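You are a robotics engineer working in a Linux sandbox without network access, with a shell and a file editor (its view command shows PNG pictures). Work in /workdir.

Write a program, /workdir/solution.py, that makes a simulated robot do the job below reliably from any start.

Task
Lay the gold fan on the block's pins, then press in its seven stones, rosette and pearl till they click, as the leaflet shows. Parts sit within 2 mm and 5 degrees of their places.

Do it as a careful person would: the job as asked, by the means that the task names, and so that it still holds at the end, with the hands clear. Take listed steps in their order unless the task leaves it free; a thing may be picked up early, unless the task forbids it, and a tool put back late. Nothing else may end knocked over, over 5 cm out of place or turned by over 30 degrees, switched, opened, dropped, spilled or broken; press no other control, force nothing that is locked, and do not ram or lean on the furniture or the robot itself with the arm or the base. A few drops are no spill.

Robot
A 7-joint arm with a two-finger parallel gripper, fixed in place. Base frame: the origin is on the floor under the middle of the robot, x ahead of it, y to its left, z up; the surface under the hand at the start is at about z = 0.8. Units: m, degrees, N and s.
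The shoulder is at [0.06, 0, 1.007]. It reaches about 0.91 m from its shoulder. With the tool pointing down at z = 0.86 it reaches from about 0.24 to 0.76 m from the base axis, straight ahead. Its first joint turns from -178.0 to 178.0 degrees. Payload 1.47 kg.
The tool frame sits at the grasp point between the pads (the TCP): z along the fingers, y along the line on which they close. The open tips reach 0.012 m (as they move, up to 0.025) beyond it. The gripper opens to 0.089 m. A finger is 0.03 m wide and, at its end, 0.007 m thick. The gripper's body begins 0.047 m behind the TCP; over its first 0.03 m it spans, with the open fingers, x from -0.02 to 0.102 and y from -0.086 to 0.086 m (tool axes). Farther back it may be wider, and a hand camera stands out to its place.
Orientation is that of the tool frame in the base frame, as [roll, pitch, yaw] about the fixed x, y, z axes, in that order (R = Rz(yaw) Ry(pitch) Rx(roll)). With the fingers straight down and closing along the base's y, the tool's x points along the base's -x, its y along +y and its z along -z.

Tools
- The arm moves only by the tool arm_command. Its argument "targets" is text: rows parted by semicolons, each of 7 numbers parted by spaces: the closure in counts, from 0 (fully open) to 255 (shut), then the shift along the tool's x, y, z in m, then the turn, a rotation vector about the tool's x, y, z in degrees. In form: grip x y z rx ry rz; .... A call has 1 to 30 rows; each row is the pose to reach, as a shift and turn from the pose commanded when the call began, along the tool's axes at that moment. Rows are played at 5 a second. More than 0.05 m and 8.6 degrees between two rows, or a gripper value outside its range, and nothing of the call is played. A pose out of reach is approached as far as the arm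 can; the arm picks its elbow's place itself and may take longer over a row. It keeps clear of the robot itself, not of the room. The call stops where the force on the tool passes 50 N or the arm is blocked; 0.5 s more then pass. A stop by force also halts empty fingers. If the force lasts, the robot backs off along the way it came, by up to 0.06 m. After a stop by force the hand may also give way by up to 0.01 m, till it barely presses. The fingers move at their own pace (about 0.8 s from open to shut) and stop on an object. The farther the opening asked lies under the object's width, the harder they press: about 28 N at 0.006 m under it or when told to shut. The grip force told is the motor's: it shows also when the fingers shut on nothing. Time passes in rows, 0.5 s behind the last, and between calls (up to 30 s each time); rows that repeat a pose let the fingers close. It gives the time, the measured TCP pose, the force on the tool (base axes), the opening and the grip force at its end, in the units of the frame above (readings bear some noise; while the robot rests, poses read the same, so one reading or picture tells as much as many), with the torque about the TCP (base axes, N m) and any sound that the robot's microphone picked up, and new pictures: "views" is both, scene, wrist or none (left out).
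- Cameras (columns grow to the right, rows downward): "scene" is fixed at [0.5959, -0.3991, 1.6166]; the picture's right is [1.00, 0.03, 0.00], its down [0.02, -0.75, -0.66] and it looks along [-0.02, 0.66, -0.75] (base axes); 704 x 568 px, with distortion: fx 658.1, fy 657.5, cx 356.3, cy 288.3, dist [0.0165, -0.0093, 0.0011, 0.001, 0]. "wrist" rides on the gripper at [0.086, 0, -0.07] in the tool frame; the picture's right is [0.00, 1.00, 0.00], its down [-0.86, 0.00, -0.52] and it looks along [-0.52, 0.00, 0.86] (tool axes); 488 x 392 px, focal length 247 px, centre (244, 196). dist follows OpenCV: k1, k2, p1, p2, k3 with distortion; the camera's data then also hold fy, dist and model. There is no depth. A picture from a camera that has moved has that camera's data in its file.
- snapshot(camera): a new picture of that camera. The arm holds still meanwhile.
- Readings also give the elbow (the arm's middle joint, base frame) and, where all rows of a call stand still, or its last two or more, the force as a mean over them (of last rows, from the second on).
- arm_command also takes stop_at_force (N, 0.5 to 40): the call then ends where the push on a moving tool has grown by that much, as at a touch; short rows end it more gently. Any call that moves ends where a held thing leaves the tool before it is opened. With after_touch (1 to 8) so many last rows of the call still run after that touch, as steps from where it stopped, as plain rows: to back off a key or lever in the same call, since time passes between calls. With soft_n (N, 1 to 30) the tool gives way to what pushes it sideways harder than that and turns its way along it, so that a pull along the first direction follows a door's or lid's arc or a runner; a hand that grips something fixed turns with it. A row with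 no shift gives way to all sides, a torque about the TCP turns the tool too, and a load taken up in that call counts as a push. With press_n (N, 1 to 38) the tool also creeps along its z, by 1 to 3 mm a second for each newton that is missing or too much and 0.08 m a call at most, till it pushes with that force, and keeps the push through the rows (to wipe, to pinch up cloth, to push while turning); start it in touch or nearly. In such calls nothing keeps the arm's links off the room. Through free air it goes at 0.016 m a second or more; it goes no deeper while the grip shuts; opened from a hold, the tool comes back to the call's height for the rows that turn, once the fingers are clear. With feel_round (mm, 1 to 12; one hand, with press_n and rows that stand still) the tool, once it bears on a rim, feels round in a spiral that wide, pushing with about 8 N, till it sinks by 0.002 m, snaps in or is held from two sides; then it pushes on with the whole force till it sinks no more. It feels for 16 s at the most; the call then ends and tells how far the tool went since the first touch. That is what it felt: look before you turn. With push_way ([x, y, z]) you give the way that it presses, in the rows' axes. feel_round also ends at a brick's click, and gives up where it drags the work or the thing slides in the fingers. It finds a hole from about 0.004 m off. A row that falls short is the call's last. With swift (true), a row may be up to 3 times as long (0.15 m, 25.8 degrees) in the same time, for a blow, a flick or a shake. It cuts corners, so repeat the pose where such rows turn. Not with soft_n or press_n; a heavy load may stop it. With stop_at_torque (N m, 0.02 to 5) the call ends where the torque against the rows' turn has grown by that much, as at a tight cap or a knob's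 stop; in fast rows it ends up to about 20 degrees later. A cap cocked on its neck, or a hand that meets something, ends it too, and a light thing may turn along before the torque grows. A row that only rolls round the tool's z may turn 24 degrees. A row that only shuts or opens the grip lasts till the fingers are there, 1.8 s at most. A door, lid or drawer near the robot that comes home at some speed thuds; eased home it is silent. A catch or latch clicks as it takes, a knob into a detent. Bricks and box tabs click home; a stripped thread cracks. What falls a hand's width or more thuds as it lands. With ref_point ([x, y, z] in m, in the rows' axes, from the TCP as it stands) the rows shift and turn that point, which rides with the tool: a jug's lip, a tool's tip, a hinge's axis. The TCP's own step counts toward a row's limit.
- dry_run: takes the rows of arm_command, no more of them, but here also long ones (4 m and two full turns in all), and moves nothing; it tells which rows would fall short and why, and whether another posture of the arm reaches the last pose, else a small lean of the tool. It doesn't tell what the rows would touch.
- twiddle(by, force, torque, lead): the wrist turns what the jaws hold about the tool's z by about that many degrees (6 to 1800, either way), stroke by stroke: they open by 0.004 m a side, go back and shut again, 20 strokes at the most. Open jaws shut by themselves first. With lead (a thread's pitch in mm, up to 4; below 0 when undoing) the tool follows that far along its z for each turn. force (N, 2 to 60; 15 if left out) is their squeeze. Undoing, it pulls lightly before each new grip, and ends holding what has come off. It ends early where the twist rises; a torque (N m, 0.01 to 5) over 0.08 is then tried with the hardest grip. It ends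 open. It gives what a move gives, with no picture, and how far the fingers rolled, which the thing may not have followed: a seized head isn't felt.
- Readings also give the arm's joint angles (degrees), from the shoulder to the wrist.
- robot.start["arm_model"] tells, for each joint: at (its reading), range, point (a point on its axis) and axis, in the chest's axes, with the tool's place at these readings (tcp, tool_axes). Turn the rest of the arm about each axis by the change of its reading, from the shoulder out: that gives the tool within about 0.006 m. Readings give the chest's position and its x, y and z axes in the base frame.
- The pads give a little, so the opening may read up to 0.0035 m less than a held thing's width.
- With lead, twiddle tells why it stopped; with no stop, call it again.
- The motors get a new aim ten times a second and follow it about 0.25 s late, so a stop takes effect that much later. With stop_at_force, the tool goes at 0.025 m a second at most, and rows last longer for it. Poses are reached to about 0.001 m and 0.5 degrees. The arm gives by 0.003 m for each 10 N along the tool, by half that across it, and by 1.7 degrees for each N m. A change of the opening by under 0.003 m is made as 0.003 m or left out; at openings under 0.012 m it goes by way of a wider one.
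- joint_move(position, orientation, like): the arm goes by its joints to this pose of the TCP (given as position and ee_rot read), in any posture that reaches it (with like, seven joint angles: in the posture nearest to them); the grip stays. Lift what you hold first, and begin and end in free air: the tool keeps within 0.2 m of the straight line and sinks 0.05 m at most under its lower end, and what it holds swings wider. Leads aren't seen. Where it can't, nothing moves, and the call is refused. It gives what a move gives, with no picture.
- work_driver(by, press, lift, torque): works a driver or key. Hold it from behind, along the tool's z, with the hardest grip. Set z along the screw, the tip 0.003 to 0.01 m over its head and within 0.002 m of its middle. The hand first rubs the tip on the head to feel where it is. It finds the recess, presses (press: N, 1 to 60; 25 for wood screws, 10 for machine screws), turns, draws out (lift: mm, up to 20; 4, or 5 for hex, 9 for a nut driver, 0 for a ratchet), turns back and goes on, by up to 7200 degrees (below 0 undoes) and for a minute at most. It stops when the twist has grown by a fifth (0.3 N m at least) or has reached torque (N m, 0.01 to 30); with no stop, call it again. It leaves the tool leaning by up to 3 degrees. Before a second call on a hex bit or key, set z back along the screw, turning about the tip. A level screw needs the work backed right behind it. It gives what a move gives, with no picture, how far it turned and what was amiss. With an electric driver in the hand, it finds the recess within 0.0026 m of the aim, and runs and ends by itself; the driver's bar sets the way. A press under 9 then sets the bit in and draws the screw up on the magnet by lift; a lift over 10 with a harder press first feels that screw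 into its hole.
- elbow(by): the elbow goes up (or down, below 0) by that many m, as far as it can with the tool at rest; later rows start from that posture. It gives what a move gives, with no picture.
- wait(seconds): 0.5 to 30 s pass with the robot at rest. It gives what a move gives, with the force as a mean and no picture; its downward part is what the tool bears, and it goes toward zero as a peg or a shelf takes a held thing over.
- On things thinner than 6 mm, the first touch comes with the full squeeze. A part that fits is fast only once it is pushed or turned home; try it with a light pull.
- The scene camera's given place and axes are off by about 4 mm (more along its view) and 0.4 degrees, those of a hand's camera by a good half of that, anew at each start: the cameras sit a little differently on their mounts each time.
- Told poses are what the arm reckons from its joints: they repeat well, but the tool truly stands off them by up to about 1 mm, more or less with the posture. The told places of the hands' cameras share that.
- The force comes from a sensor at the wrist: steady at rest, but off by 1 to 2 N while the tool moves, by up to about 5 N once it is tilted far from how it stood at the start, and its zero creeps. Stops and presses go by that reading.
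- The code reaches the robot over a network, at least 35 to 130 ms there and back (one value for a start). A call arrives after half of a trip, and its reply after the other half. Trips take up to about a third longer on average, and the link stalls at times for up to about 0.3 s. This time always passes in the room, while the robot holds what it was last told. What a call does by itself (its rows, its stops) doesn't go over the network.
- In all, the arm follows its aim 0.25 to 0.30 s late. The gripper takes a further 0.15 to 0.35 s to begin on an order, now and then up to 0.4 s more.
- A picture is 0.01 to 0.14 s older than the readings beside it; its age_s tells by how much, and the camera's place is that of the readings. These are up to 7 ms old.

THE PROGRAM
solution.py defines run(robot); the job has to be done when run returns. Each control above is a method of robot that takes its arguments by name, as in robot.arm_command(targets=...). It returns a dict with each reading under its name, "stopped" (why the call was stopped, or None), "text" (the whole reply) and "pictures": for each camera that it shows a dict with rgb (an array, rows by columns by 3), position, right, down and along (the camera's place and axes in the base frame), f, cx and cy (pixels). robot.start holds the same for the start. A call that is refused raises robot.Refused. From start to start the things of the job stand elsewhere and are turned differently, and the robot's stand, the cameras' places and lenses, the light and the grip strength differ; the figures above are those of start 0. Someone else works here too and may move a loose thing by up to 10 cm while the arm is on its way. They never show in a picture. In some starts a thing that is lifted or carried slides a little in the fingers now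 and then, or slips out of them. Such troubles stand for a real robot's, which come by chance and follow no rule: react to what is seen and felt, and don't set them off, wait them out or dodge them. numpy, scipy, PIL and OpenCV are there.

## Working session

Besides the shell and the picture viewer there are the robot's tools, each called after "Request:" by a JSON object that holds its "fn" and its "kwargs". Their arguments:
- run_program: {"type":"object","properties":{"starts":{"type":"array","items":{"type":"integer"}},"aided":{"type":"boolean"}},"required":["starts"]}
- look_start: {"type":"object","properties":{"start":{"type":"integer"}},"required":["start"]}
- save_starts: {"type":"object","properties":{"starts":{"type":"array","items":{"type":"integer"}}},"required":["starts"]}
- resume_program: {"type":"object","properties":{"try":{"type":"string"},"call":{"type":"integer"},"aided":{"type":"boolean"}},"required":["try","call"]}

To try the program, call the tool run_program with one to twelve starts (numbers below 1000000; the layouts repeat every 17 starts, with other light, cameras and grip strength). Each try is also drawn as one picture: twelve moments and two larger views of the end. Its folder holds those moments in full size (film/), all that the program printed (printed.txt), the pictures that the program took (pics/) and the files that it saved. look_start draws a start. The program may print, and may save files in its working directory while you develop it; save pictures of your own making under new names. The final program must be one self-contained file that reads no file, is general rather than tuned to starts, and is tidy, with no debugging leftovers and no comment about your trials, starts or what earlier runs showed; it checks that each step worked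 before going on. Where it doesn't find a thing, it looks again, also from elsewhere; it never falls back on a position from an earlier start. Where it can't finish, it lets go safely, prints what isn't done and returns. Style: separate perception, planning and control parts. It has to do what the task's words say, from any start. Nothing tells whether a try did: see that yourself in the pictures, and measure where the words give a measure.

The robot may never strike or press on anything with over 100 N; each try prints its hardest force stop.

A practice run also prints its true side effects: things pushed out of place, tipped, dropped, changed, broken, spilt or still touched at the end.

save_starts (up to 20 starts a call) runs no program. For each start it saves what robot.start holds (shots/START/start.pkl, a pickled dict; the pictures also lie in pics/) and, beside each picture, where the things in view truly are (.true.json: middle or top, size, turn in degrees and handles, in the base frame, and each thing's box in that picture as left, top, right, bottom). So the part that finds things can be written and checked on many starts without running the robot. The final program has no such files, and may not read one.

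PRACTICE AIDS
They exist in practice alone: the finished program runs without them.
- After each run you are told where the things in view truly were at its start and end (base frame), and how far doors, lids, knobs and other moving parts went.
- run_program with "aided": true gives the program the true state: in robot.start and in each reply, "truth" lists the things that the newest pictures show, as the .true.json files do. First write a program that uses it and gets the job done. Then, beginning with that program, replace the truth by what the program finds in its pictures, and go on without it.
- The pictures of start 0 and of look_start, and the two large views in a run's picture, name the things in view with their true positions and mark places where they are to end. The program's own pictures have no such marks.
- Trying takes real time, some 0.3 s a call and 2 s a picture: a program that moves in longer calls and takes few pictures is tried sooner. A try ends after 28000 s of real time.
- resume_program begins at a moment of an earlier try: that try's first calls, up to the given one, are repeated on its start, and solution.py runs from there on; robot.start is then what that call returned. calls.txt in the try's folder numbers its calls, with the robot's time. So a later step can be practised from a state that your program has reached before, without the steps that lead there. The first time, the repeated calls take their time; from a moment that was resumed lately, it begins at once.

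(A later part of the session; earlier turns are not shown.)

Request:
{"fn": "run_program", "kwargs": {"starts": [210,211,212,213,214,216,223,217], "aided": true}}

```text
start 210: the program ran to its end; ended at 619 s after 350 calls; force stops 0; side effects: none; picture: runs/036_start210/film.png
truly, at the start (base frame, m): fan setting middle [0.311, 0.358, 0.807], turned 138.0 degrees; green stone middle [0.52, 0.22, 0.81], turned -40.0 degrees; blue stone middle [0.587, 0.217, 0.809], turned 31.0 degrees; purple stone middle [0.456, 0.3, 0.808], turned -27.0 degrees; red stone middle [0.578, 0.156, 0.811], turned 124.0 degrees; purple stone middle [0.569, 0.043, 0.808], turned 170.0 degrees; blue stone middle [0.716, 0.01, 0.807], turned 143.0 degrees; green stone middle [0.405, 0.317, 0.807], turned -70.0 degrees; rosette middle [0.437, 0.131, 0.806], turned -1.0 degrees; pearl middle [0.669, 0.074, 0.807], turned -9.0 degrees
truly, at the end (base frame, m): fan setting middle [0.438, 0.424, 0.827], turned -45.0 degrees; green stone middle [0.397, 0.454, 0.83], turned -37.0 degrees; blue stone middle [0.473, 0.405, 0.83], turned -178.0 degrees; purple stone middle [0.469, 0.426, 0.831], turned 30.0 degrees; red stone middle [0.457, 0.444, 0.831], turned -138.0 degrees; purple stone middle [0.439, 0.456, 0.831], turned 132.0 degrees; blue stone middle [0.418, 0.459, 0.83], turned 119.0 degrees; green stone middle [0.467, 0.384, 0.83], turned -51.0 degrees; rosette middle [0.421, 0.407, 0.834], turned 107.0 degrees; pearl middle [0.421, 0.407, 0.844], turned 158.0 degrees; leaflet middle [0.724, 0.264, 0.933], turned -45.0 degrees; clamp nut middle [0.17, 0.714, 0.877], turned -45.0 degrees; pouring funnel middle [0.103, 0.671, 0.893], turned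 -45.0 degrees
truly, parts that move: left low cupboard door turns from 0 (shut) to 108 (open) degrees: 0 at the start, 0 to 0 on the way, 0 at the end; right low cupboard door turns from 0 (shut) to 108 (open) degrees: 0 at the start, 0 to 0 on the way, 0 at the end
Trouble: test drop of fan.
Trouble: test drop of blue stone.
Trouble: test drop of blue stone.
Trouble: the green stone is not where it was.
Trouble: the arm stopped in row 10: the held thing left the tool.
Trouble: test drop of pearl.
Done: the fan lies on its pins and all nine parts are pressed home.
[('fan', 0), ('gre', 0), ('blu', 0), ('pur', 0), ('red', 0), ('pur', 0), ('blu', 0), ('gre', 0), ('ros', 0), ('pea', 0), ('lea', 0)]

start 211: the program ran to its end; ended at 620 s after 339 calls; force stops 0; side effects: none; picture: runs/036_start211/film.png
truly, at the start (base frame, m): fan setting middle [0.258, 0.365, 0.807], turned -147.0 degrees; green stone middle [0.44, 0.208, 0.807], turned 78.0 degrees; blue stone middle [0.398, 0.195, 0.807], turned 101.0 degrees; purple stone middle [0.704, 0.027, 0.808], turned -46.0 degrees; red stone middle [0.62, 0.036, 0.811], turned -42.0 degrees; purple stone middle [0.393, 0.296, 0.808], turned 141.0 degrees; blue stone middle [0.528, 0.054, 0.81], turned -113.0 degrees; green stone middle [0.398, 0.254, 0.807], turned -69.0 degrees; rosette middle [0.475, 0.16, 0.809], turned -81.0 degrees; pearl middle [0.559, 0.125, 0.81], turned 177.0 degrees; leaflet middle [0.724, 0.193, 0.933], turned -45.0 degrees
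truly, at the end (base frame, m): fan setting middle [0.438, 0.353, 0.827], turned -45.0 degrees; green stone middle [0.467, 0.313, 0.83], turned 116.0 degrees; blue stone middle [0.473, 0.334, 0.83], turned 155.0 degrees; purple stone middle [0.439, 0.385, 0.831], turned -151.0 degrees; red stone middle [0.457, 0.373, 0.831], turned 63.0 degrees; purple stone middle [0.469, 0.355, 0.831], turned -133.0 degrees; blue stone middle [0.418, 0.388, 0.83], turned -128.0 degrees; green stone middle [0.397, 0.382, 0.83], turned 39.0 degrees; rosette middle [0.421, 0.336, 0.834], turned 17.0 degrees; pearl middle [0.421, 0.336, 0.844], turned 157.0 degrees; leaflet middle [0.724, 0.193, 0.933], turned -45.0 degrees
truly, parts that move: left low cupboard door turns from 0 (shut) to 108 (open) degrees: 0 at the start, 0 to 0 on the way, 0 at the end; right low cupboard door turns from 0 (shut) to 108 (open) degrees: 0 at the start, 0 to 0 on the way, 0 at the end
Trouble: test drop of purple stone.
Trouble: test drop of green stone.
Trouble: test drop of green stone.
Trouble: test drop of rosette.
Done: the fan lies on its pins and all nine parts are pressed home.
[('fan', 0), ('gre', 0), ('blu', 0), ('pur', 0), ('red', 0), ('pur', 0), ('blu', 0), ('gre', 0), ('ros', 0), ('pea', 0), ('lea', 0)]

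start 212: the program ran to its end; ended at 602 s after 335 calls; force stops 0; side effects: none; picture: runs/036_start212/film.png
truly, at the start (base frame, m): fan setting middle [0.314, 0.535, 0.807], turned -103.0 degrees; green stone middle [0.584, 0.115, 0.81], turned 163.0 degrees; blue stone middle [0.428, 0.3, 0.807], turned 137.0 degrees; purple stone middle [0.421, 0.351, 0.808], turned -150.0 degrees; red stone middle [0.606, 0.147, 0.811], turned -79.0 degrees; purple stone middle [0.479, 0.247, 0.811], turned 40.0 degrees; blue stone middle [0.625, 0.186, 0.807], turned -81.0 degrees; green stone middle [0.46, 0.319, 0.807], turned -53.0 degrees; rosette middle [0.535, 0.21, 0.809], turned -57.0 degrees; pearl middle [0.453, 0.151, 0.807], turned -152.0 degrees
truly, at the end (base frame, m): fan setting middle [0.438, 0.424, 0.827], turned -45.0 degrees; green stone middle [0.467, 0.383, 0.83], turned -140.0 degrees; blue stone middle [0.473, 0.404, 0.83], turned 176.0 degrees; purple stone middle [0.469, 0.426, 0.831], turned -73.0 degrees; red stone middle [0.457, 0.444, 0.831], turned -57.0 degrees; purple stone middle [0.439, 0.456, 0.831], turned 78.0 degrees; blue stone middle [0.418, 0.459, 0.83], turned 21.0 degrees; green stone middle [0.397, 0.453, 0.83], turned 64.0 degrees; rosette middle [0.421, 0.407, 0.834], turned 46.0 degrees; pearl middle [0.421, 0.407, 0.844], turned -77.0 degrees; leaflet middle [0.724, 0.264, 0.933], turned -45.0 degrees
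truly, parts that move: right low cupboard door turns from 0 (shut) to 108 (open) degrees: 0 at the start, 0 to 0 on the way, 0 at the end; left low cupboard door turns from 0 (shut) to 108 (open) degrees: 0 at the start, 0 to 0 on the way, 0 at the end
Trouble: test drop of purple stone.
Trouble: test drop of purple stone.
Trouble: test drop of blue stone.
Trouble: test drop of green stone.
Done: the fan lies on its pins and all nine parts are pressed home.
[('fan', 0), ('gre', 0), ('blu', 0), ('pur', 0), ('red', 0), ('pur', 0), ('blu', 0), ('gre', 0), ('ros', 0), ('pea', 0), ('lea', 0)]

start 213: the program ran to its end; ended at 564 s after 311 calls; force stops 0; side effects: none; picture: runs/036_start213/film.png
truly, at the start (base frame, m): fan setting middle [0.328, 0.338, 0.807], turned -47.0 degrees; green stone middle [0.624, 0.062, 0.807], turned 25.0 degrees; blue stone middle [0.353, 0.521, 0.807], turned -99.0 degrees; purple stone middle [0.592, 0.116, 0.811], turned -35.0 degrees; red stone middle [0.283, 0.275, 0.807], turned -20.0 degrees; purple stone middle [0.55, 0.175, 0.811], turned -58.0 degrees; blue stone middle [0.662, 0.03, 0.807], turned -62.0 degrees; green stone middle [0.432, 0.34, 0.807], turned 36.0 degrees; rosette middle [0.534, 0.248, 0.809], turned -39.0 degrees; pearl middle [0.643, 0.17, 0.807], turned 71.0 degrees; leaflet middle [0.724, 0.264, 0.933], turned -45.0 degrees
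truly, at the end (base frame, m): fan setting middle [0.438, 0.423, 0.827], turned -45.0 degrees; green stone middle [0.398, 0.453, 0.83], turned 17.0 degrees; blue stone middle [0.419, 0.458, 0.83], turned -171.0 degrees; purple stone middle [0.44, 0.455, 0.831], turned 101.0 degrees; red stone middle [0.458, 0.443, 0.831], turned 47.0 degrees; purple stone middle [0.47, 0.425, 0.831], turned 47.0 degrees; blue stone middle [0.473, 0.403, 0.83], turned 37.0 degrees; green stone middle [0.467, 0.382, 0.83], turned 10.0 degrees; rosette middle [0.421, 0.406, 0.834], turned -135.0 degrees; pearl middle [0.421, 0.406, 0.844], turned -73.0 degrees; leaflet middle [0.724, 0.264, 0.933], turned -45.0 degrees; clamp nut middle [0.17, 0.714, 0.877], turned -45.0 degrees; pouring funnel middle [0.103, 0.671, 0.893], turned -45.0 degrees
truly, parts that move: left low cupboard door turns from 0 (shut) to 108 (open) degrees: 0 at the start, 0 to 0 on the way, 0 at the end; right low cupboard door turns from 0 (shut) to 108 (open) degrees: 0 at the start, 0 to 0 on the way, 0 at the end
Trouble: test drop of fan.
Trouble: test drop of green stone.
Trouble: test drop of green stone.
Trouble: test drop of rosette.
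Done: the fan lies on its pins and all nine parts are pressed home.
[('fan', 0), ('gre', 0), ('blu', 0), ('pur', 0), ('red', 0), ('pur', 0), ('blu', 0), ('gre', 0), ('ros', 0), ('pea', 0), ('lea', 0), ('cla', 0), ('pou', 0)]

start 214: the program ran to its end; ended at 597 s after 338 calls; force stops 0; side effects: none; picture: runs/036_start214/film.png
truly, at the start (base frame, m): fan setting middle [0.366, 0.399, 0.807], turned -19.0 degrees; green stone middle [0.451, 0.213, 0.807], turned 130.0 degrees; blue stone middle [0.661, 0.054, 0.807], turned -19.0 degrees; purple stone middle [0.664, 0.212, 0.809], turned 6.0 degrees; red stone middle [0.511, 0.148, 0.808], turned 153.0 degrees; purple stone middle [0.463, 0.331, 0.808], turned 30.0 degrees; blue stone middle [0.718, 0.087, 0.807], turned -118.0 degrees; green stone middle [0.52, 0.279, 0.81], turned 67.0 degrees; rosette middle [0.473, 0.254, 0.809], turned -139.0 degrees; pearl middle [0.571, 0.199, 0.81], turned -85.0 degrees; leaflet middle [0.759, 0.299, 0.933], turned -45.0 degrees
truly, at the end (base frame, m): fan setting middle [0.473, 0.459, 0.827], turned -45.0 degrees; green stone middle [0.502, 0.418, 0.83], turned 171.0 degrees; blue stone middle [0.453, 0.494, 0.83], turned 160.0 degrees; purple stone middle [0.474, 0.49, 0.831], turned 75.0 degrees; red stone middle [0.492, 0.479, 0.831], turned -108.0 degrees; purple stone middle [0.504, 0.46, 0.831], turned 111.0 degrees; blue stone middle [0.507, 0.439, 0.83], turned 117.0 degrees; green stone middle [0.432, 0.488, 0.83], turned 8.0 degrees; rosette middle [0.456, 0.442, 0.834], turned -74.0 degrees; pearl middle [0.456, 0.442, 0.844], turned -163.0 degrees; leaflet middle [0.759, 0.299, 0.933], turned -45.0 degrees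; clamp nut middle [0.205, 0.749, 0.877], turned -45.0 degrees; pouring funnel middle [0.138, 0.706, 0.893], turned -45.0 degrees
truly, parts that move: left low cupboard door turns from 0 (shut) to 108 (open) degrees: 0 at the start, 0 to 0 on the way, 0 at the end; right low cupboard door turns from 0 (shut) to 108 (open) degrees: 0 at the start, 0 to 0 on the way, 0 at the end
Trouble: the fan is not where it was.
Trouble: test drop of blue stone.
Trouble: test drop of blue stone.
Trouble: test drop of green stone.
Trouble: test drop of pearl.
Done: the fan lies on its pins and all nine parts are pressed home.
[('fan', 0), ('gre', 0), ('blu', 0), ('pur', 0), ('red', 0), ('pur', 0), ('blu', 0), ('gre', 0), ('ros', 0), ('pea', 0), ('lea', 0), ('pou', 0)]

start 216: the program ran to its end; ended at 610 s after 334 calls; force stops 0; side effects: none; picture: runs/036_start216/film.png
truly, at the start (base frame, m): fan setting middle [0.266, 0.232, 0.807], turned -174.0 degrees; green stone middle [0.515, -0.001, 0.807], turned 6.0 degrees; blue stone middle [0.341, 0.401, 0.807], turned 40.0 degrees; purple stone middle [0.582, -0.042, 0.808], turned 1.0 degrees; red stone middle [0.53, 0.137, 0.811], turned 93.0 degrees; purple stone middle [0.489, 0.4, 0.808], turned 175.0 degrees; blue stone middle [0.437, 0.076, 0.807], turned -102.0 degrees; green stone middle [0.653, -0.004, 0.807], turned -62.0 degrees; rosette middle [0.71, -0.024, 0.806], turned 132.0 degrees; pearl middle [0.692, 0.018, 0.807], turned -167.0 degrees; pouring funnel middle [0.103, 0.6, 0.893], turned -45.0 degrees; clamp nut middle [0.17, 0.643, 0.877], turned -45.0 degrees; mould table middle [-0.039, 0.583, 0.907], turned -45.0 degrees
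truly, at the end (base frame, m): fan setting middle [0.438, 0.353, 0.827], turned -45.0 degrees; green stone middle [0.467, 0.313, 0.83], turned 82.0 degrees; blue stone middle [0.472, 0.334, 0.83], turned 138.0 degrees; purple stone middle [0.439, 0.385, 0.831], turned -95.0 degrees; red stone middle [0.457, 0.373, 0.831], turned -103.0 degrees; purple stone middle [0.469, 0.355, 0.831], turned -164.0 degrees; blue stone middle [0.418, 0.388, 0.83], turned -122.0 degrees; green stone middle [0.397, 0.383, 0.83], turned -41.0 degrees; rosette middle [0.421, 0.336, 0.834], turned -74.0 degrees; pearl middle [0.421, 0.336, 0.844], turned -37.0 degrees; leaflet middle [0.719, 0.197, 0.933], turned -44.0 degrees; clamp nut middle [0.17, 0.643, 0.877], turned -45.0 degrees; pouring funnel middle [0.103, 0.6, 0.893], turned -45.0 degrees
truly, parts that move: left low cupboard door turns from 0 (shut) to 108 (open) degrees: 0 at the start, 0 to 0 on the way, 0 at the end; right low cupboard door turns from 0 (shut) to 108 (open) degrees: 0 at the start, 0 to 0 on the way, 0 at the end
Trouble: the red stone is not where it was.
Trouble: test drop of red stone.
Trouble: test drop of purple stone.
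Trouble: test drop of blue stone.
Trouble: test drop of rosette.
Done: the fan lies on its pins and all nine parts are pressed home.
[('fan', 0), ('gre', 0), ('blu', 0), ('pur', 0), ('red', 0), ('pur', 0), ('blu', 0), ('gre', 0), ('ros', 0), ('pea', 0), ('lea', 0), ('cla', 0), ('pou', 0)]

start 223: the program ran to its end; ended at 710 s after 387 calls; force stops 0; side effects: none; picture: runs/036_start223/film.png
truly, at the start (base frame, m): fan setting middle [0.327, 0.51, 0.807], turned 89.0 degrees; green stone middle [0.535, 0.321, 0.81], turned -71.0 degrees; blue stone middle [0.555, 0.352, 0.81], turned 131.0 degrees; purple stone middle [0.683, 0.1, 0.808], turned -78.0 degrees; red stone middle [0.742, 0.094, 0.808], turned 73.0 degrees; purple stone middle [0.539, 0.181, 0.808], turned 141.0 degrees; blue stone middle [0.714, 0.135, 0.807], turned -43.0 degrees; green stone middle [0.444, 0.418, 0.807], turned 149.0 degrees; rosette middle [0.39, 0.369, 0.806], turned 140.0 degrees; pearl middle [0.509, 0.249, 0.807], turned 124.0 degrees
truly, at the end (base frame, m): fan setting middle [0.473, 0.529, 0.827], turned -45.0 degrees; green stone middle [0.502, 0.489, 0.83], turned -43.0 degrees; blue stone middle [0.508, 0.51, 0.83], turned 70.0 degrees; purple stone middle [0.474, 0.561, 0.831], turned 57.0 degrees; red stone middle [0.492, 0.549, 0.831], turned -169.0 degrees; purple stone middle [0.504, 0.531, 0.831], turned -114.0 degrees; blue stone middle [0.453, 0.564, 0.83], turned -63.0 degrees; green stone middle [0.432, 0.559, 0.83], turned -7.0 degrees; rosette middle [0.456, 0.512, 0.834], turned -134.0 degrees; pearl middle [0.456, 0.512, 0.844], turned -117.0 degrees; leaflet middle [0.746, 0.37, 0.933], turned -47.0 degrees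; clamp nut middle [0.205, 0.82, 0.877], turned -45.0 degrees; pouring funnel middle [0.138, 0.777, 0.893], turned -45.0 degrees
truly, parts that move: left low cupboard door turns from 0 (shut) to 108 (open) degrees: 0 at the start, 0 to 0 on the way, 0 at the end; right low cupboard door turns from 0 (shut) to 108 (open) degrees: 0 at the start, 0 to 0 on the way, 0 at the end
Trouble: test drop of fan.
Trouble: test drop of green stone.
Trouble: test drop of rosette.
Trouble: test drop of pearl.
Done: the fan lies on its pins and all nine parts are pressed home.
[('fan', 0), ('gre', 0), ('blu', 0), ('pur', 0), ('red', 0), ('pur', 0), ('blu', 0), ('gre', 0), ('ros', 0), ('pea', 0), ('lea', 0), ('cla', 0), ('pou', 0)]

start 217: the program ran to its end; ended at 393 s after 201 calls; force stops 0; side effects: none; picture: runs/036_start217/film.png
truly, at the start (base frame, m): fan setting middle [0.341, 0.481, 0.807], turned 173.0 degrees; green stone middle [0.519, 0.316, 0.81], turned -95.0 degrees; blue stone middle [0.408, 0.302, 0.807], turned 157.0 degrees; purple stone middle [0.553, 0.286, 0.811], turned -14.0 degrees; red stone middle [0.698, 0.139, 0.808], turned -112.0 degrees; purple stone middle [0.632, 0.139, 0.808], turned 156.0 degrees; blue stone middle [0.657, 0.223, 0.807], turned 49.0 degrees; green stone middle [0.452, 0.367, 0.81], turned -113.0 degrees; rosette middle [0.522, 0.209, 0.806], turned -122.0 degrees; pearl middle [0.404, 0.36, 0.808], turned 176.0 degrees; leaflet middle [0.709, 0.407, 0.933], turned -46.0 degrees
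truly, at the end (base frame, m): fan setting middle [0.439, 0.565, 0.827], turned -45.0 degrees; green stone middle [0.519, 0.316, 0.81], turned -95.0 degrees; blue stone middle [0.611, 0.63, 0.808], turned 12.0 degrees; purple stone middle [0.47, 0.566, 0.831], turned 111.0 degrees; red stone middle [0.458, 0.584, 0.831], turned 40.0 degrees; purple stone middle [0.44, 0.596, 0.831], turned -63.0 degrees; blue stone middle [0.473, 0.544, 0.83], turned -2.0 degrees; green stone middle [0.452, 0.367, 0.81], turned -113.0 degrees; rosette middle [0.522, 0.209, 0.806], turned -122.0 degrees; pearl middle [0.404, 0.36, 0.808], turned 176.0 degrees
truly, parts that move: left low cupboard door turns from 0 (shut) to 108 (open) degrees: 0 at the start, 0 to 0 on the way, 0 at the end; right low cupboard door turns from 0 (shut) to 108 (open) degrees: 0 at the start, 0 to 0 on the way, 0 at the end
Trouble: test drop of red stone.
Trouble: test drop of purple stone.
Trouble: test drop of blue stone.
Trouble: there is no room for the hand.
Trouble: there is no room for the hand.
Trouble: there is no room for the hand.
Trouble: there is no room for the hand.
Trouble: there is no room for the hand.
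Trouble: there is no room for the hand.
Trouble: there is no room for the hand.
Trouble: there is no room for the hand.
Trouble: there is no room for the hand.
Trouble: there is no room for the hand.
Not done: blue stone, green stone, green stone, rosette, pearl.
[('fan', 0), ('gre', 0), ('blu', 90), ('pur', 0), ('red', 0), ('pur', 0), ('blu', 0), ('gre', 0), ('ros', 0), ('pea', 16)]
```

```bash
cd /workdir; ls runs | tail -5; wc -l src/*; cat runs/036_start217/printed.txt | tail -40
```

```text
036_start213
036_start214
036_start216
036_start217
036_start223
  226 src/1_shapes.py
  718 src/2_perception.py
  416 src/3_planning.py
   93 src/4_arm.py
  369 src/5_job.py
 1822 total
Trouble: test drop of red stone.
Trouble: test drop of purple stone.
Trouble: test drop of blue stone.
Trouble: there is no room for the hand.
Trouble: there is no room for the hand.
Trouble: there is no room for the hand.
Trouble: there is no room for the hand.
Trouble: there is no room for the hand.
Trouble: there is no room for the hand.
Trouble: there is no room for the hand.
Trouble: there is no room for the hand.
Trouble: there is no room for the hand.
Trouble: there is no room for the hand.
Not done: blue stone, green stone, green stone, rosette, pearl.
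[('fan', 0), ('gre', 0), ('blu', 90), ('pur', 0), ('red', 0), ('pur', 0), ('blu', 0), ('gre', 0), ('ros', 0), ('pea', 16)]
```

```bash
cd /workdir; cat src/5_job.py
```

```text
class Job:
    """The steps of the job, each checked before the next."""

    def __init__(self, robot):
        self.robot, self.arm = robot, Arm(robot)
        self.bench = None
        self.held = None        # a Part whose pose is in the tool's frame
        self.held_width = 0.0   # the opening when it was gripped
        self.last_seen = None   # where the part that is being worked on last was
        self.misses = []        # the tool poses of the grasps that have failed since the last good one
        self.block_sides = itertools.cycle((0, 180, 60, 120))

    # --- Moving ---

    def route_to(self, goal):
        return plan_route(Obstacles(self.bench), self.arm.pose, goal, self.arm.opening, self.held and self.held.body())

    def go(self, goal):
        if goal is None:
            raise Trouble("there is no room for the hand")
        route = self.route_to(goal)
        if route is None:
            raise Trouble("there is no clear way")
        self.arm.follow(route, 0.02 if self.held else 0.045)
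        if np.linalg.norm(self.arm.pose.position - goal.position) > 5 * MM:
            raise Trouble("the arm fell short")

    def rise(self, height):
        self.arm.follow([self.arm.pose.shifted(UP * height)], 0.02)

    def look_at(self, point, heights, camera_heading, ahead):
        self.go(plan_look(self.bench, point, heights, camera_heading, ahead, self.arm.opening))
        return self.arm.look()

    # --- Getting to know the bench ---

    def find_block(self):
        """Roughly, from the first pictures or else from a sweep round the robot."""
        pictures, here = self.robot.start["pictures"], self.arm.pose.position
        views = [View(pictures["scene"]), View(pictures["wrist"], self.arm.opening)]
        self.arm.straighten_to(Pose((*here[:2], max(here[2], TABLE_Z + 0.3)), fingers_down(bearing(here) + 90)))
        for tool in [None, *sweep_poses(here)]:
            if tool:
                self.arm.follow([tool])
                views = [self.arm.look()]
            block = best_block(views)
            if block:
                return block
        raise Trouble("the block is nowhere to be seen")

    def survey(self):
        rough, views = self.find_block(), []
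        for tool in survey_poses(facing_robot(rough)):
            self.arm.follow([tool])
            views.append(self.arm.look())
        self.bench = bench = Bench(fit_block(views, best_block(views) or rough, (10, 10, 0, 0, 0, 3)).pose)
        bench.leaflet = find_leaflet(views, bench.frame)
        any(bench.note_fan(view) for view in views)
        self.calibrate()
        for view in views:
            view.camera = view.told @ self.arm.mount_error
        bench.leaflet, bench.mat = find_leaflet(views, bench.frame), find_mat(views, bench.frame)
        self.measure_block()
        for view in views:
            bench.note(view)
        dbg('leaflet', bench.leaflet and bench.frame.local(bench.leaflet.position) * 1000, 'mat', bench.mat and bench.frame.local(bench.mat.position) * 1000, [(p.kind.name[:3], round(float(p.trust), 1)) for p in bench.loose])

    def calibrate(self):
        """Find how the hand camera sits on its mount, by looking at the fan from three sides."""
        for _ in range(4):
            views, fits = [], []
            for side in (100, 0, -100):
                middle = self.seek(FAN).pose((0, 0.025, 0))
                view = self.look_at(middle, (0.17, 0.22), bearing(middle) + side, 0.06)
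                if not self.bench.note_fan(view):
                    self.bench.loose.remove(self.bench.fan)
                    continue
                views.append(view)
                fits.append(fit_fan([view], self.bench.fan.pose, (5, 5, 3, 1, 1, 3)))
            if len(views) == 3:
                mount_error, pose, disagreement = calibrate_mount(views, fits)
                dbg('mount', mount_error.position * 1000, disagreement * 1000, [round(f.support, 2) for f in fits], P(pose))
                if disagreement < 1 * MM and np.linalg.norm(mount_error.position) < 10 * MM:
                    self.arm.mount_error, self.bench.fan.pose = mount_error, pose
                    return
        raise Trouble("the looks at the fan disagree")

    def measure_block(self):
        bench = self.bench
        for side in itertools.islice(self.block_sides, 4):
            view = self.look_at(bench.block(BLOCK.mean(axis=0) * (1, 1, 0)), (0.17, 0.22), bench.frame.yaw + side, 0.07)
            fit = fit_block([view], best_block([view]) or bench.block, (5, 5, 0, 0, 0, 2),
                            bench.fan.solids() if bench.fan else [])
            dbg('block', P(fit.pose), fit.support, fit.count)
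            if fit.support > 0.55:
                bench.block, bench.frame = pins_to_front(view, fit.pose), facing_robot(fit.pose)
                return
        raise Trouble("the block's edges do not show")

    # --- Finding a part ---

    def seek(self, kind):
        """The likeliest loose part of a kind, after looking about if one is missing."""
        bench, views = self.bench, []
        for tool in search_poses(bench, self.last_seen):
            route = bench.lacks(kind) and self.route_to(tool)
            if route:
                self.arm.follow(route)
                views.append(self.arm.look())
                (bench.note_fan if kind is FAN else bench.note)(views[-1])
        if bench.lacks(kind) and len(views) > 4:
            bench.leaflet = find_leaflet(views, bench.frame) or bench.leaflet
        part = bench.likeliest(kind, self.arm.pose.position)
        if not part:
            raise Trouble(f"no {kind.name} is to be seen")
        return part

    def approach(self, part, place):
        """Measure a part from two sides, stop over it and give the grasp, or None if there is none."""
        kind, bench, arm = part.kind, self.bench, self.arm
        self.last_seen = part.pose.position
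        grasp = plan_grasp(bench, part, place, self.misses)
        camera_heading = grasp.tool.yaw if grasp else bearing(part.pose.position)
        arm.set_opening(grasp.opening if grasp else 2 * kind.radius)
        if kind is FAN:
            views = [self.look_at(part.pose((0, 0.025, 0)), (0.17, 0.22), camera_heading, 0.06)]
        else:
            views = [self.look_at(part.pose.position, (0.14, 0.18, 0.24), camera_heading, 0.015)]
        shows = part in ([bench.note_fan(views[0])] if kind is FAN else bench.note(views[0]))
        for _ in range(4):
            fit = shows and measure(views, part, bench)
            if not fit or min(fit.shares, default=0) < 0.3:
                bench.forget(part)
                raise Trouble(f"the {kind.name} is not where it was")
            dbg(kind.name, len(views), P(fit.pose), fit.support, fit.count, 'level', bench.level(fit.pose.position) * 1000)
            part.pose = fit.pose
            grasp = plan_grasp(bench, part, place, self.misses, near=arm.pose)
            if not grasp or len(views) > 1 and Pose(axes=arm.pose.axes.T @ grasp.tool.axes).angle < 20:
                break
            self.go(grasp.tool.shifted(UP * 0.025))
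            views[1:] = [arm.look()]
            bench.note(views[1])
            part.pose = fit.pose
        return grasp

    # --- Handling a part ---

    def grip(self, part, grasp):
        arm, kind = self.arm, part.kind
        dbg('grasp', P(grasp.tool), grasp.opening * 1000, grasp.direct, grasp.tool.local(part.grip_point) * 1000)
        if abs(arm.opening - grasp.opening) > 1.5 * MM:
            arm.set_opening(grasp.opening)
        arm.nudge(grasp.tool.shifted(UP * 0.015))
        self.misses.append(grasp.tool)
        if arm.feel(-UP * 0.015, 5) and arm.pose.local(part.grip_point)[2] > tip_reach(2 * kind.radius) - 1.5 * MM:
            raise Trouble(f"the fingers met something over the {kind.name}")
        arm.set_opening(0)
        if abs(arm.opening - 2 * kind.radius) > 4.5 * MM:
            raise Trouble(f"the fingers closed to {arm.opening / MM:.0f} mm instead of on the {kind.name}")
        self.held, self.held_width = gripped(part, arm.look().tool), arm.opening
        self.bench.forget(part)
        self.bench.handled.add(kind)
        self.rise(0.012)
        self.misses.clear()

    @property
    def slipped(self):
        return self.held and self.arm.opening < self.held.kind.radius

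    def check_hold(self, view):
        """Bring the held part's pose up to date; it may have slid in the fingers."""
        if self.slipped:
            raise Trouble(f"the {self.held.kind.name} has slipped out")
        fit = measure_held(view, self.held, turned=abs(self.arm.opening - self.held_width) > 0.25 * MM)
        dbg('held', self.held.pose.position * 1000, '->', view.tool.local(fit.pose.position) * 1000, fit.pose.tilt, fit.support, fit.count)
        if fit.support > 0.45:
            self.held.pose = view.tool.inverse() @ fit.pose

    def release(self):
        """Let the held part go, and give it with its pose in the base frame."""
        part, self.held = Part(self.held.kind, self.arm.pose @ self.held.pose, trust=2.0), None
        self.arm.set_opening(self.arm.opening + RELEASE_SPARE)
        return part

    def put_down(self):
        """Stand the held part on an open spot close by."""
        goal = plan_put_down(self.bench, self.held, self.arm.pose)
        dbg('spot', goal and P(goal), goal and swivel(goal), plan_stance(self.held)[0] * 1000, (plan_stance(self.held)[1].inverse() @ self.held.pose).tilt)
        self.go(goal and goal.shifted(UP * 0.008))
        self.arm.feel(-UP * 0.016, 3)
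        part = self.release()
        part.pose = resting(part, self.bench, direction=part.pose.yaw)
        self.bench.loose.append(part)
        dbg('joints', self.arm.reading['joint angles'])
        self.rise(0.022)
        self.go(plan_look(self.bench, part.pose.position, (0.14, 0.18, 0.24), goal.yaw, 0.015, self.arm.opening))

    def untwist(self):
        if self.arm.twisted:
            dbg('untwist', self.arm.reading['joint angles'])
            high = next(sweep_poses(self.arm.pose.position))
            self.arm.follow([self.arm.pose.shifted(UP * 0.1), high])
            self.arm.straighten_to(high)

    def fetch(self, kind, place):
        """End up holding a part of this kind in a way that suits the place.

        It may first have to be stood up or moved to an open spot, or have a neighbour moved out of the way.
        """
        for _ in range(6):
            self.untwist()
            wanted = part = self.seek(kind)
            grasp = self.approach(part, place)
            if not grasp:
                part = self.bench.neighbour(wanted)
                grasp = part and self.approach(part, None)
            if not grasp:
                self.bench.forget(wanted)
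                raise Trouble(f"the {kind.name} cannot be gripped where it lies")
            self.grip(part, grasp)
            if grasp.direct:
                return
            self.put_down()
        raise Trouble(f"the {kind.name} could not be taken up well")

    def bring_over(self, place, height):
        """Hold the part over a place, and give the view from there.

        It is enough if the fingers have room until the part rests; it can then be pushed home from above.
        """
        obstacles, kind = Obstacles(self.bench), self.held.kind
        for _ in range(2):
            planned = self.held.pose
            tool = (plan_seat(obstacles, kind, place, planned)[1]
                    or plan_seat(obstacles, kind, place.shifted(UP * SNAP_TRAVEL), planned)[1])
            self.go(tool and tool.shifted(UP * height))
            self.arm.nudge(tool.shifted(UP * height))
            view = self.arm.look()
            self.check_hold(view)
            if np.linalg.norm(self.held.pose.position - planned.position) < 3 * MM:
                break
        return view

    def lower(self, view, place, clear):
        """Line the held part up this far over the place and lower it; gives how high it stopped."""
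        now = view.tool @ self.held.pose
        period = self.held.kind.period
        yaw = now.yaw + wrap(place.yaw - now.yaw, period) if period else now.yaw
        self.arm.nudge(Pose.flat(place.position + UP * clear, yaw) @ self.held.pose.inverse(), view.tool)
        self.arm.feel(-UP * (clear + 6 * MM), 6)
        if self.slipped:
            raise Trouble(f"the {self.held.kind.name} has slipped out")
        return self.arm.pose(self.held.pose.position)[2] - place.position[2]

    def push_home(self, part):
        """Press on the top of a part with the shut fingers; tells whether it is home."""
        arm, snaps = self.arm, self.arm.snaps
        self.rise(0.016)
        arm.set_opening(0)
        top, tip = part.pose(UP * (part.kind.height + SNAP_TRAVEL)), UP * tip_reach(0)
        arm.nudge(Pose(top + UP * 4 * MM - arm.pose.axes @ tip, arm.pose.axes))
        arm.feel(-UP * 0.01, 4)
        high = arm.pose(tip)[2] - top[2]
        if not -2.5 * MM < high < 2 * MM:
            return False
        for force in (24, 34):
            arm.press(force)
            dbg('push', force, high * 1000, (arm.pose(tip)[2] - top[2]) * 1000, arm.snaps - snaps, arm.reading['wrist_force'])
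            if arm.snaps > snaps:
                return True
        return high < -SNAP_TRAVEL / 2   # it was down already

    # --- The leaflet's steps ---

    def lay_fan(self):
        bench = self.bench
        self.fetch(FAN, bench.block)
        view = self.bring_over(bench.block, PIN_HEIGHT + 6 * MM)
        high = self.lower(view, bench.block, PIN_HEIGHT + 3 * MM)
        dbg('fan high', high * 1000)
        if high > 4 * MM:
            self.recover()
            self.measure_block()
            raise Trouble("the fan does not go over the pins")
        bench.loose.append(self.release())
        self.rise(0.05)
        fit = fit_fan([self.arm.look()], bench.block, (2, 2, 2, 2, 2, 2), look="bright")
        off = bench.block.inverse() @ fit.pose
        dbg('fan off', P(off), fit.support, fit.count)
        if fit.support < 0.4 or np.linalg.norm(off.position) > 3 * MM or off.tilt > 2.5 or abs(off.yaw) > 2.5:
            raise Trouble("the fan does not lie flat on the pins")
        bench.forget(bench.fan)
        bench.seated.append(Part(FAN, Pose.flat((*fit.pose.position[:2], bench.block.position[2]), fit.pose.yaw)))

    def set_part(self, kind, spot):
        arm, bench = self.arm, self.bench
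        self.fetch(kind, bench.fan.pose @ Pose(spot))
        view = self.bring_over(bench.fan.pose @ Pose(spot), 0.016)
        covers = [s for part in bench.seated[1:] for s in part.solids()] + [view.tool(s) for s in self.held.solids()]
        fit = fit_fan([view], bench.fan.pose, (1, 1, 0.2, 0, 0, 0.4), covers, look="bright")
        dbg('fan', (fit.pose.position - bench.fan.pose.position) * 1000, fit.pose.yaw - bench.fan.pose.yaw, fit.support, fit.count)
        place = (fit.pose if fit.support > 0.5 and fit.count > 60 else bench.fan.pose) @ Pose(spot)
        place.position[2] = bench.block.position[2] + spot[2]
        snaps = arm.snaps
        high = self.lower(view, place, 9 * MM if kind is ROSETTE else 6.5 * MM) - SNAP_TRAVEL
        dbg('high', high * 1000, arm.reading['wrist_force'])
        if kind is not ROSETTE and arm.snaps == snaps and high < 4 * MM:
            arm.press(20)
            dbg('pressed', (arm.pose(self.held.pose.position) - place.position) * 1000, arm.snaps - snaps, arm.reading['wrist_force'], arm.reading['stopped'][:30] if arm.reading['stopped'] else None)
        if arm.snaps == snaps and high > 2.5 * MM:
            raise Trouble(f"the {kind.name} does not go into its place")
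        part = self.release()
        part.pose = place
        if arm.snaps == snaps and not self.push_home(part):
            bench.loose.append(part)
            raise Trouble(f"the {kind.name} did not click")
        bench.seated.append(part)
        self.rise(0.02)

    # --- When things go wrong ---

    def recover(self):
        """Get the hand empty and clear."""
        if self.slipped:
            self.last_seen, self.held = self.arm.pose(self.held.pose.position), None
            self.last_seen[2] = TABLE_Z
        if self.held:
            self.rise(0.012)
            self.put_down()
        elif self.arm.pose.position[2] < TABLE_Z + 0.09:
            self.arm.set_opening(self.arm.opening + RELEASE_SPARE)
            self.rise(0.03)

    def attempt(self, step):
        """Do a step, beginning it anew after a trouble; tells whether it is done."""
        for tries in range(10):
            try:
                if tries:
                    self.recover()
                if tries in (3, 6) and self.bench:   # what is known of the loose parts may be wrong
                    self.bench.loose.clear()
                step()
                return True
            except (Trouble, ValueError, cv2.error) as trouble:   # the last two: a picture has defeated a fit
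                print(f"Trouble: {trouble}.")
                dbg('trouble', trouble)
        return False

    def withdraw(self):
        """Set down whatever is still held, right where it is, and lift the hand clear."""
        if self.held and not self.slipped:
            any(self.arm.feel(-UP * 0.06, 3) for _ in range(4))
            self.release()
        self.rise(0.1)


def run(robot):
    job = Job(robot)
    steps = [("looking over the bench", job.survey), ("fan", job.lay_fan)]
    steps += [(kind.name, functools.partial(job.set_part, kind, spot)) for kind, spot in SETTINGS]
    while steps and job.attempt(steps[0][1]):
        steps.pop(0)
    job.attempt(job.withdraw)
    if steps:
        print("Not done: " + ", ".join(name for name, _ in steps) + ".")
    else:
        print("Done: the fan lies on its pins and all nine parts are pressed home.")
```

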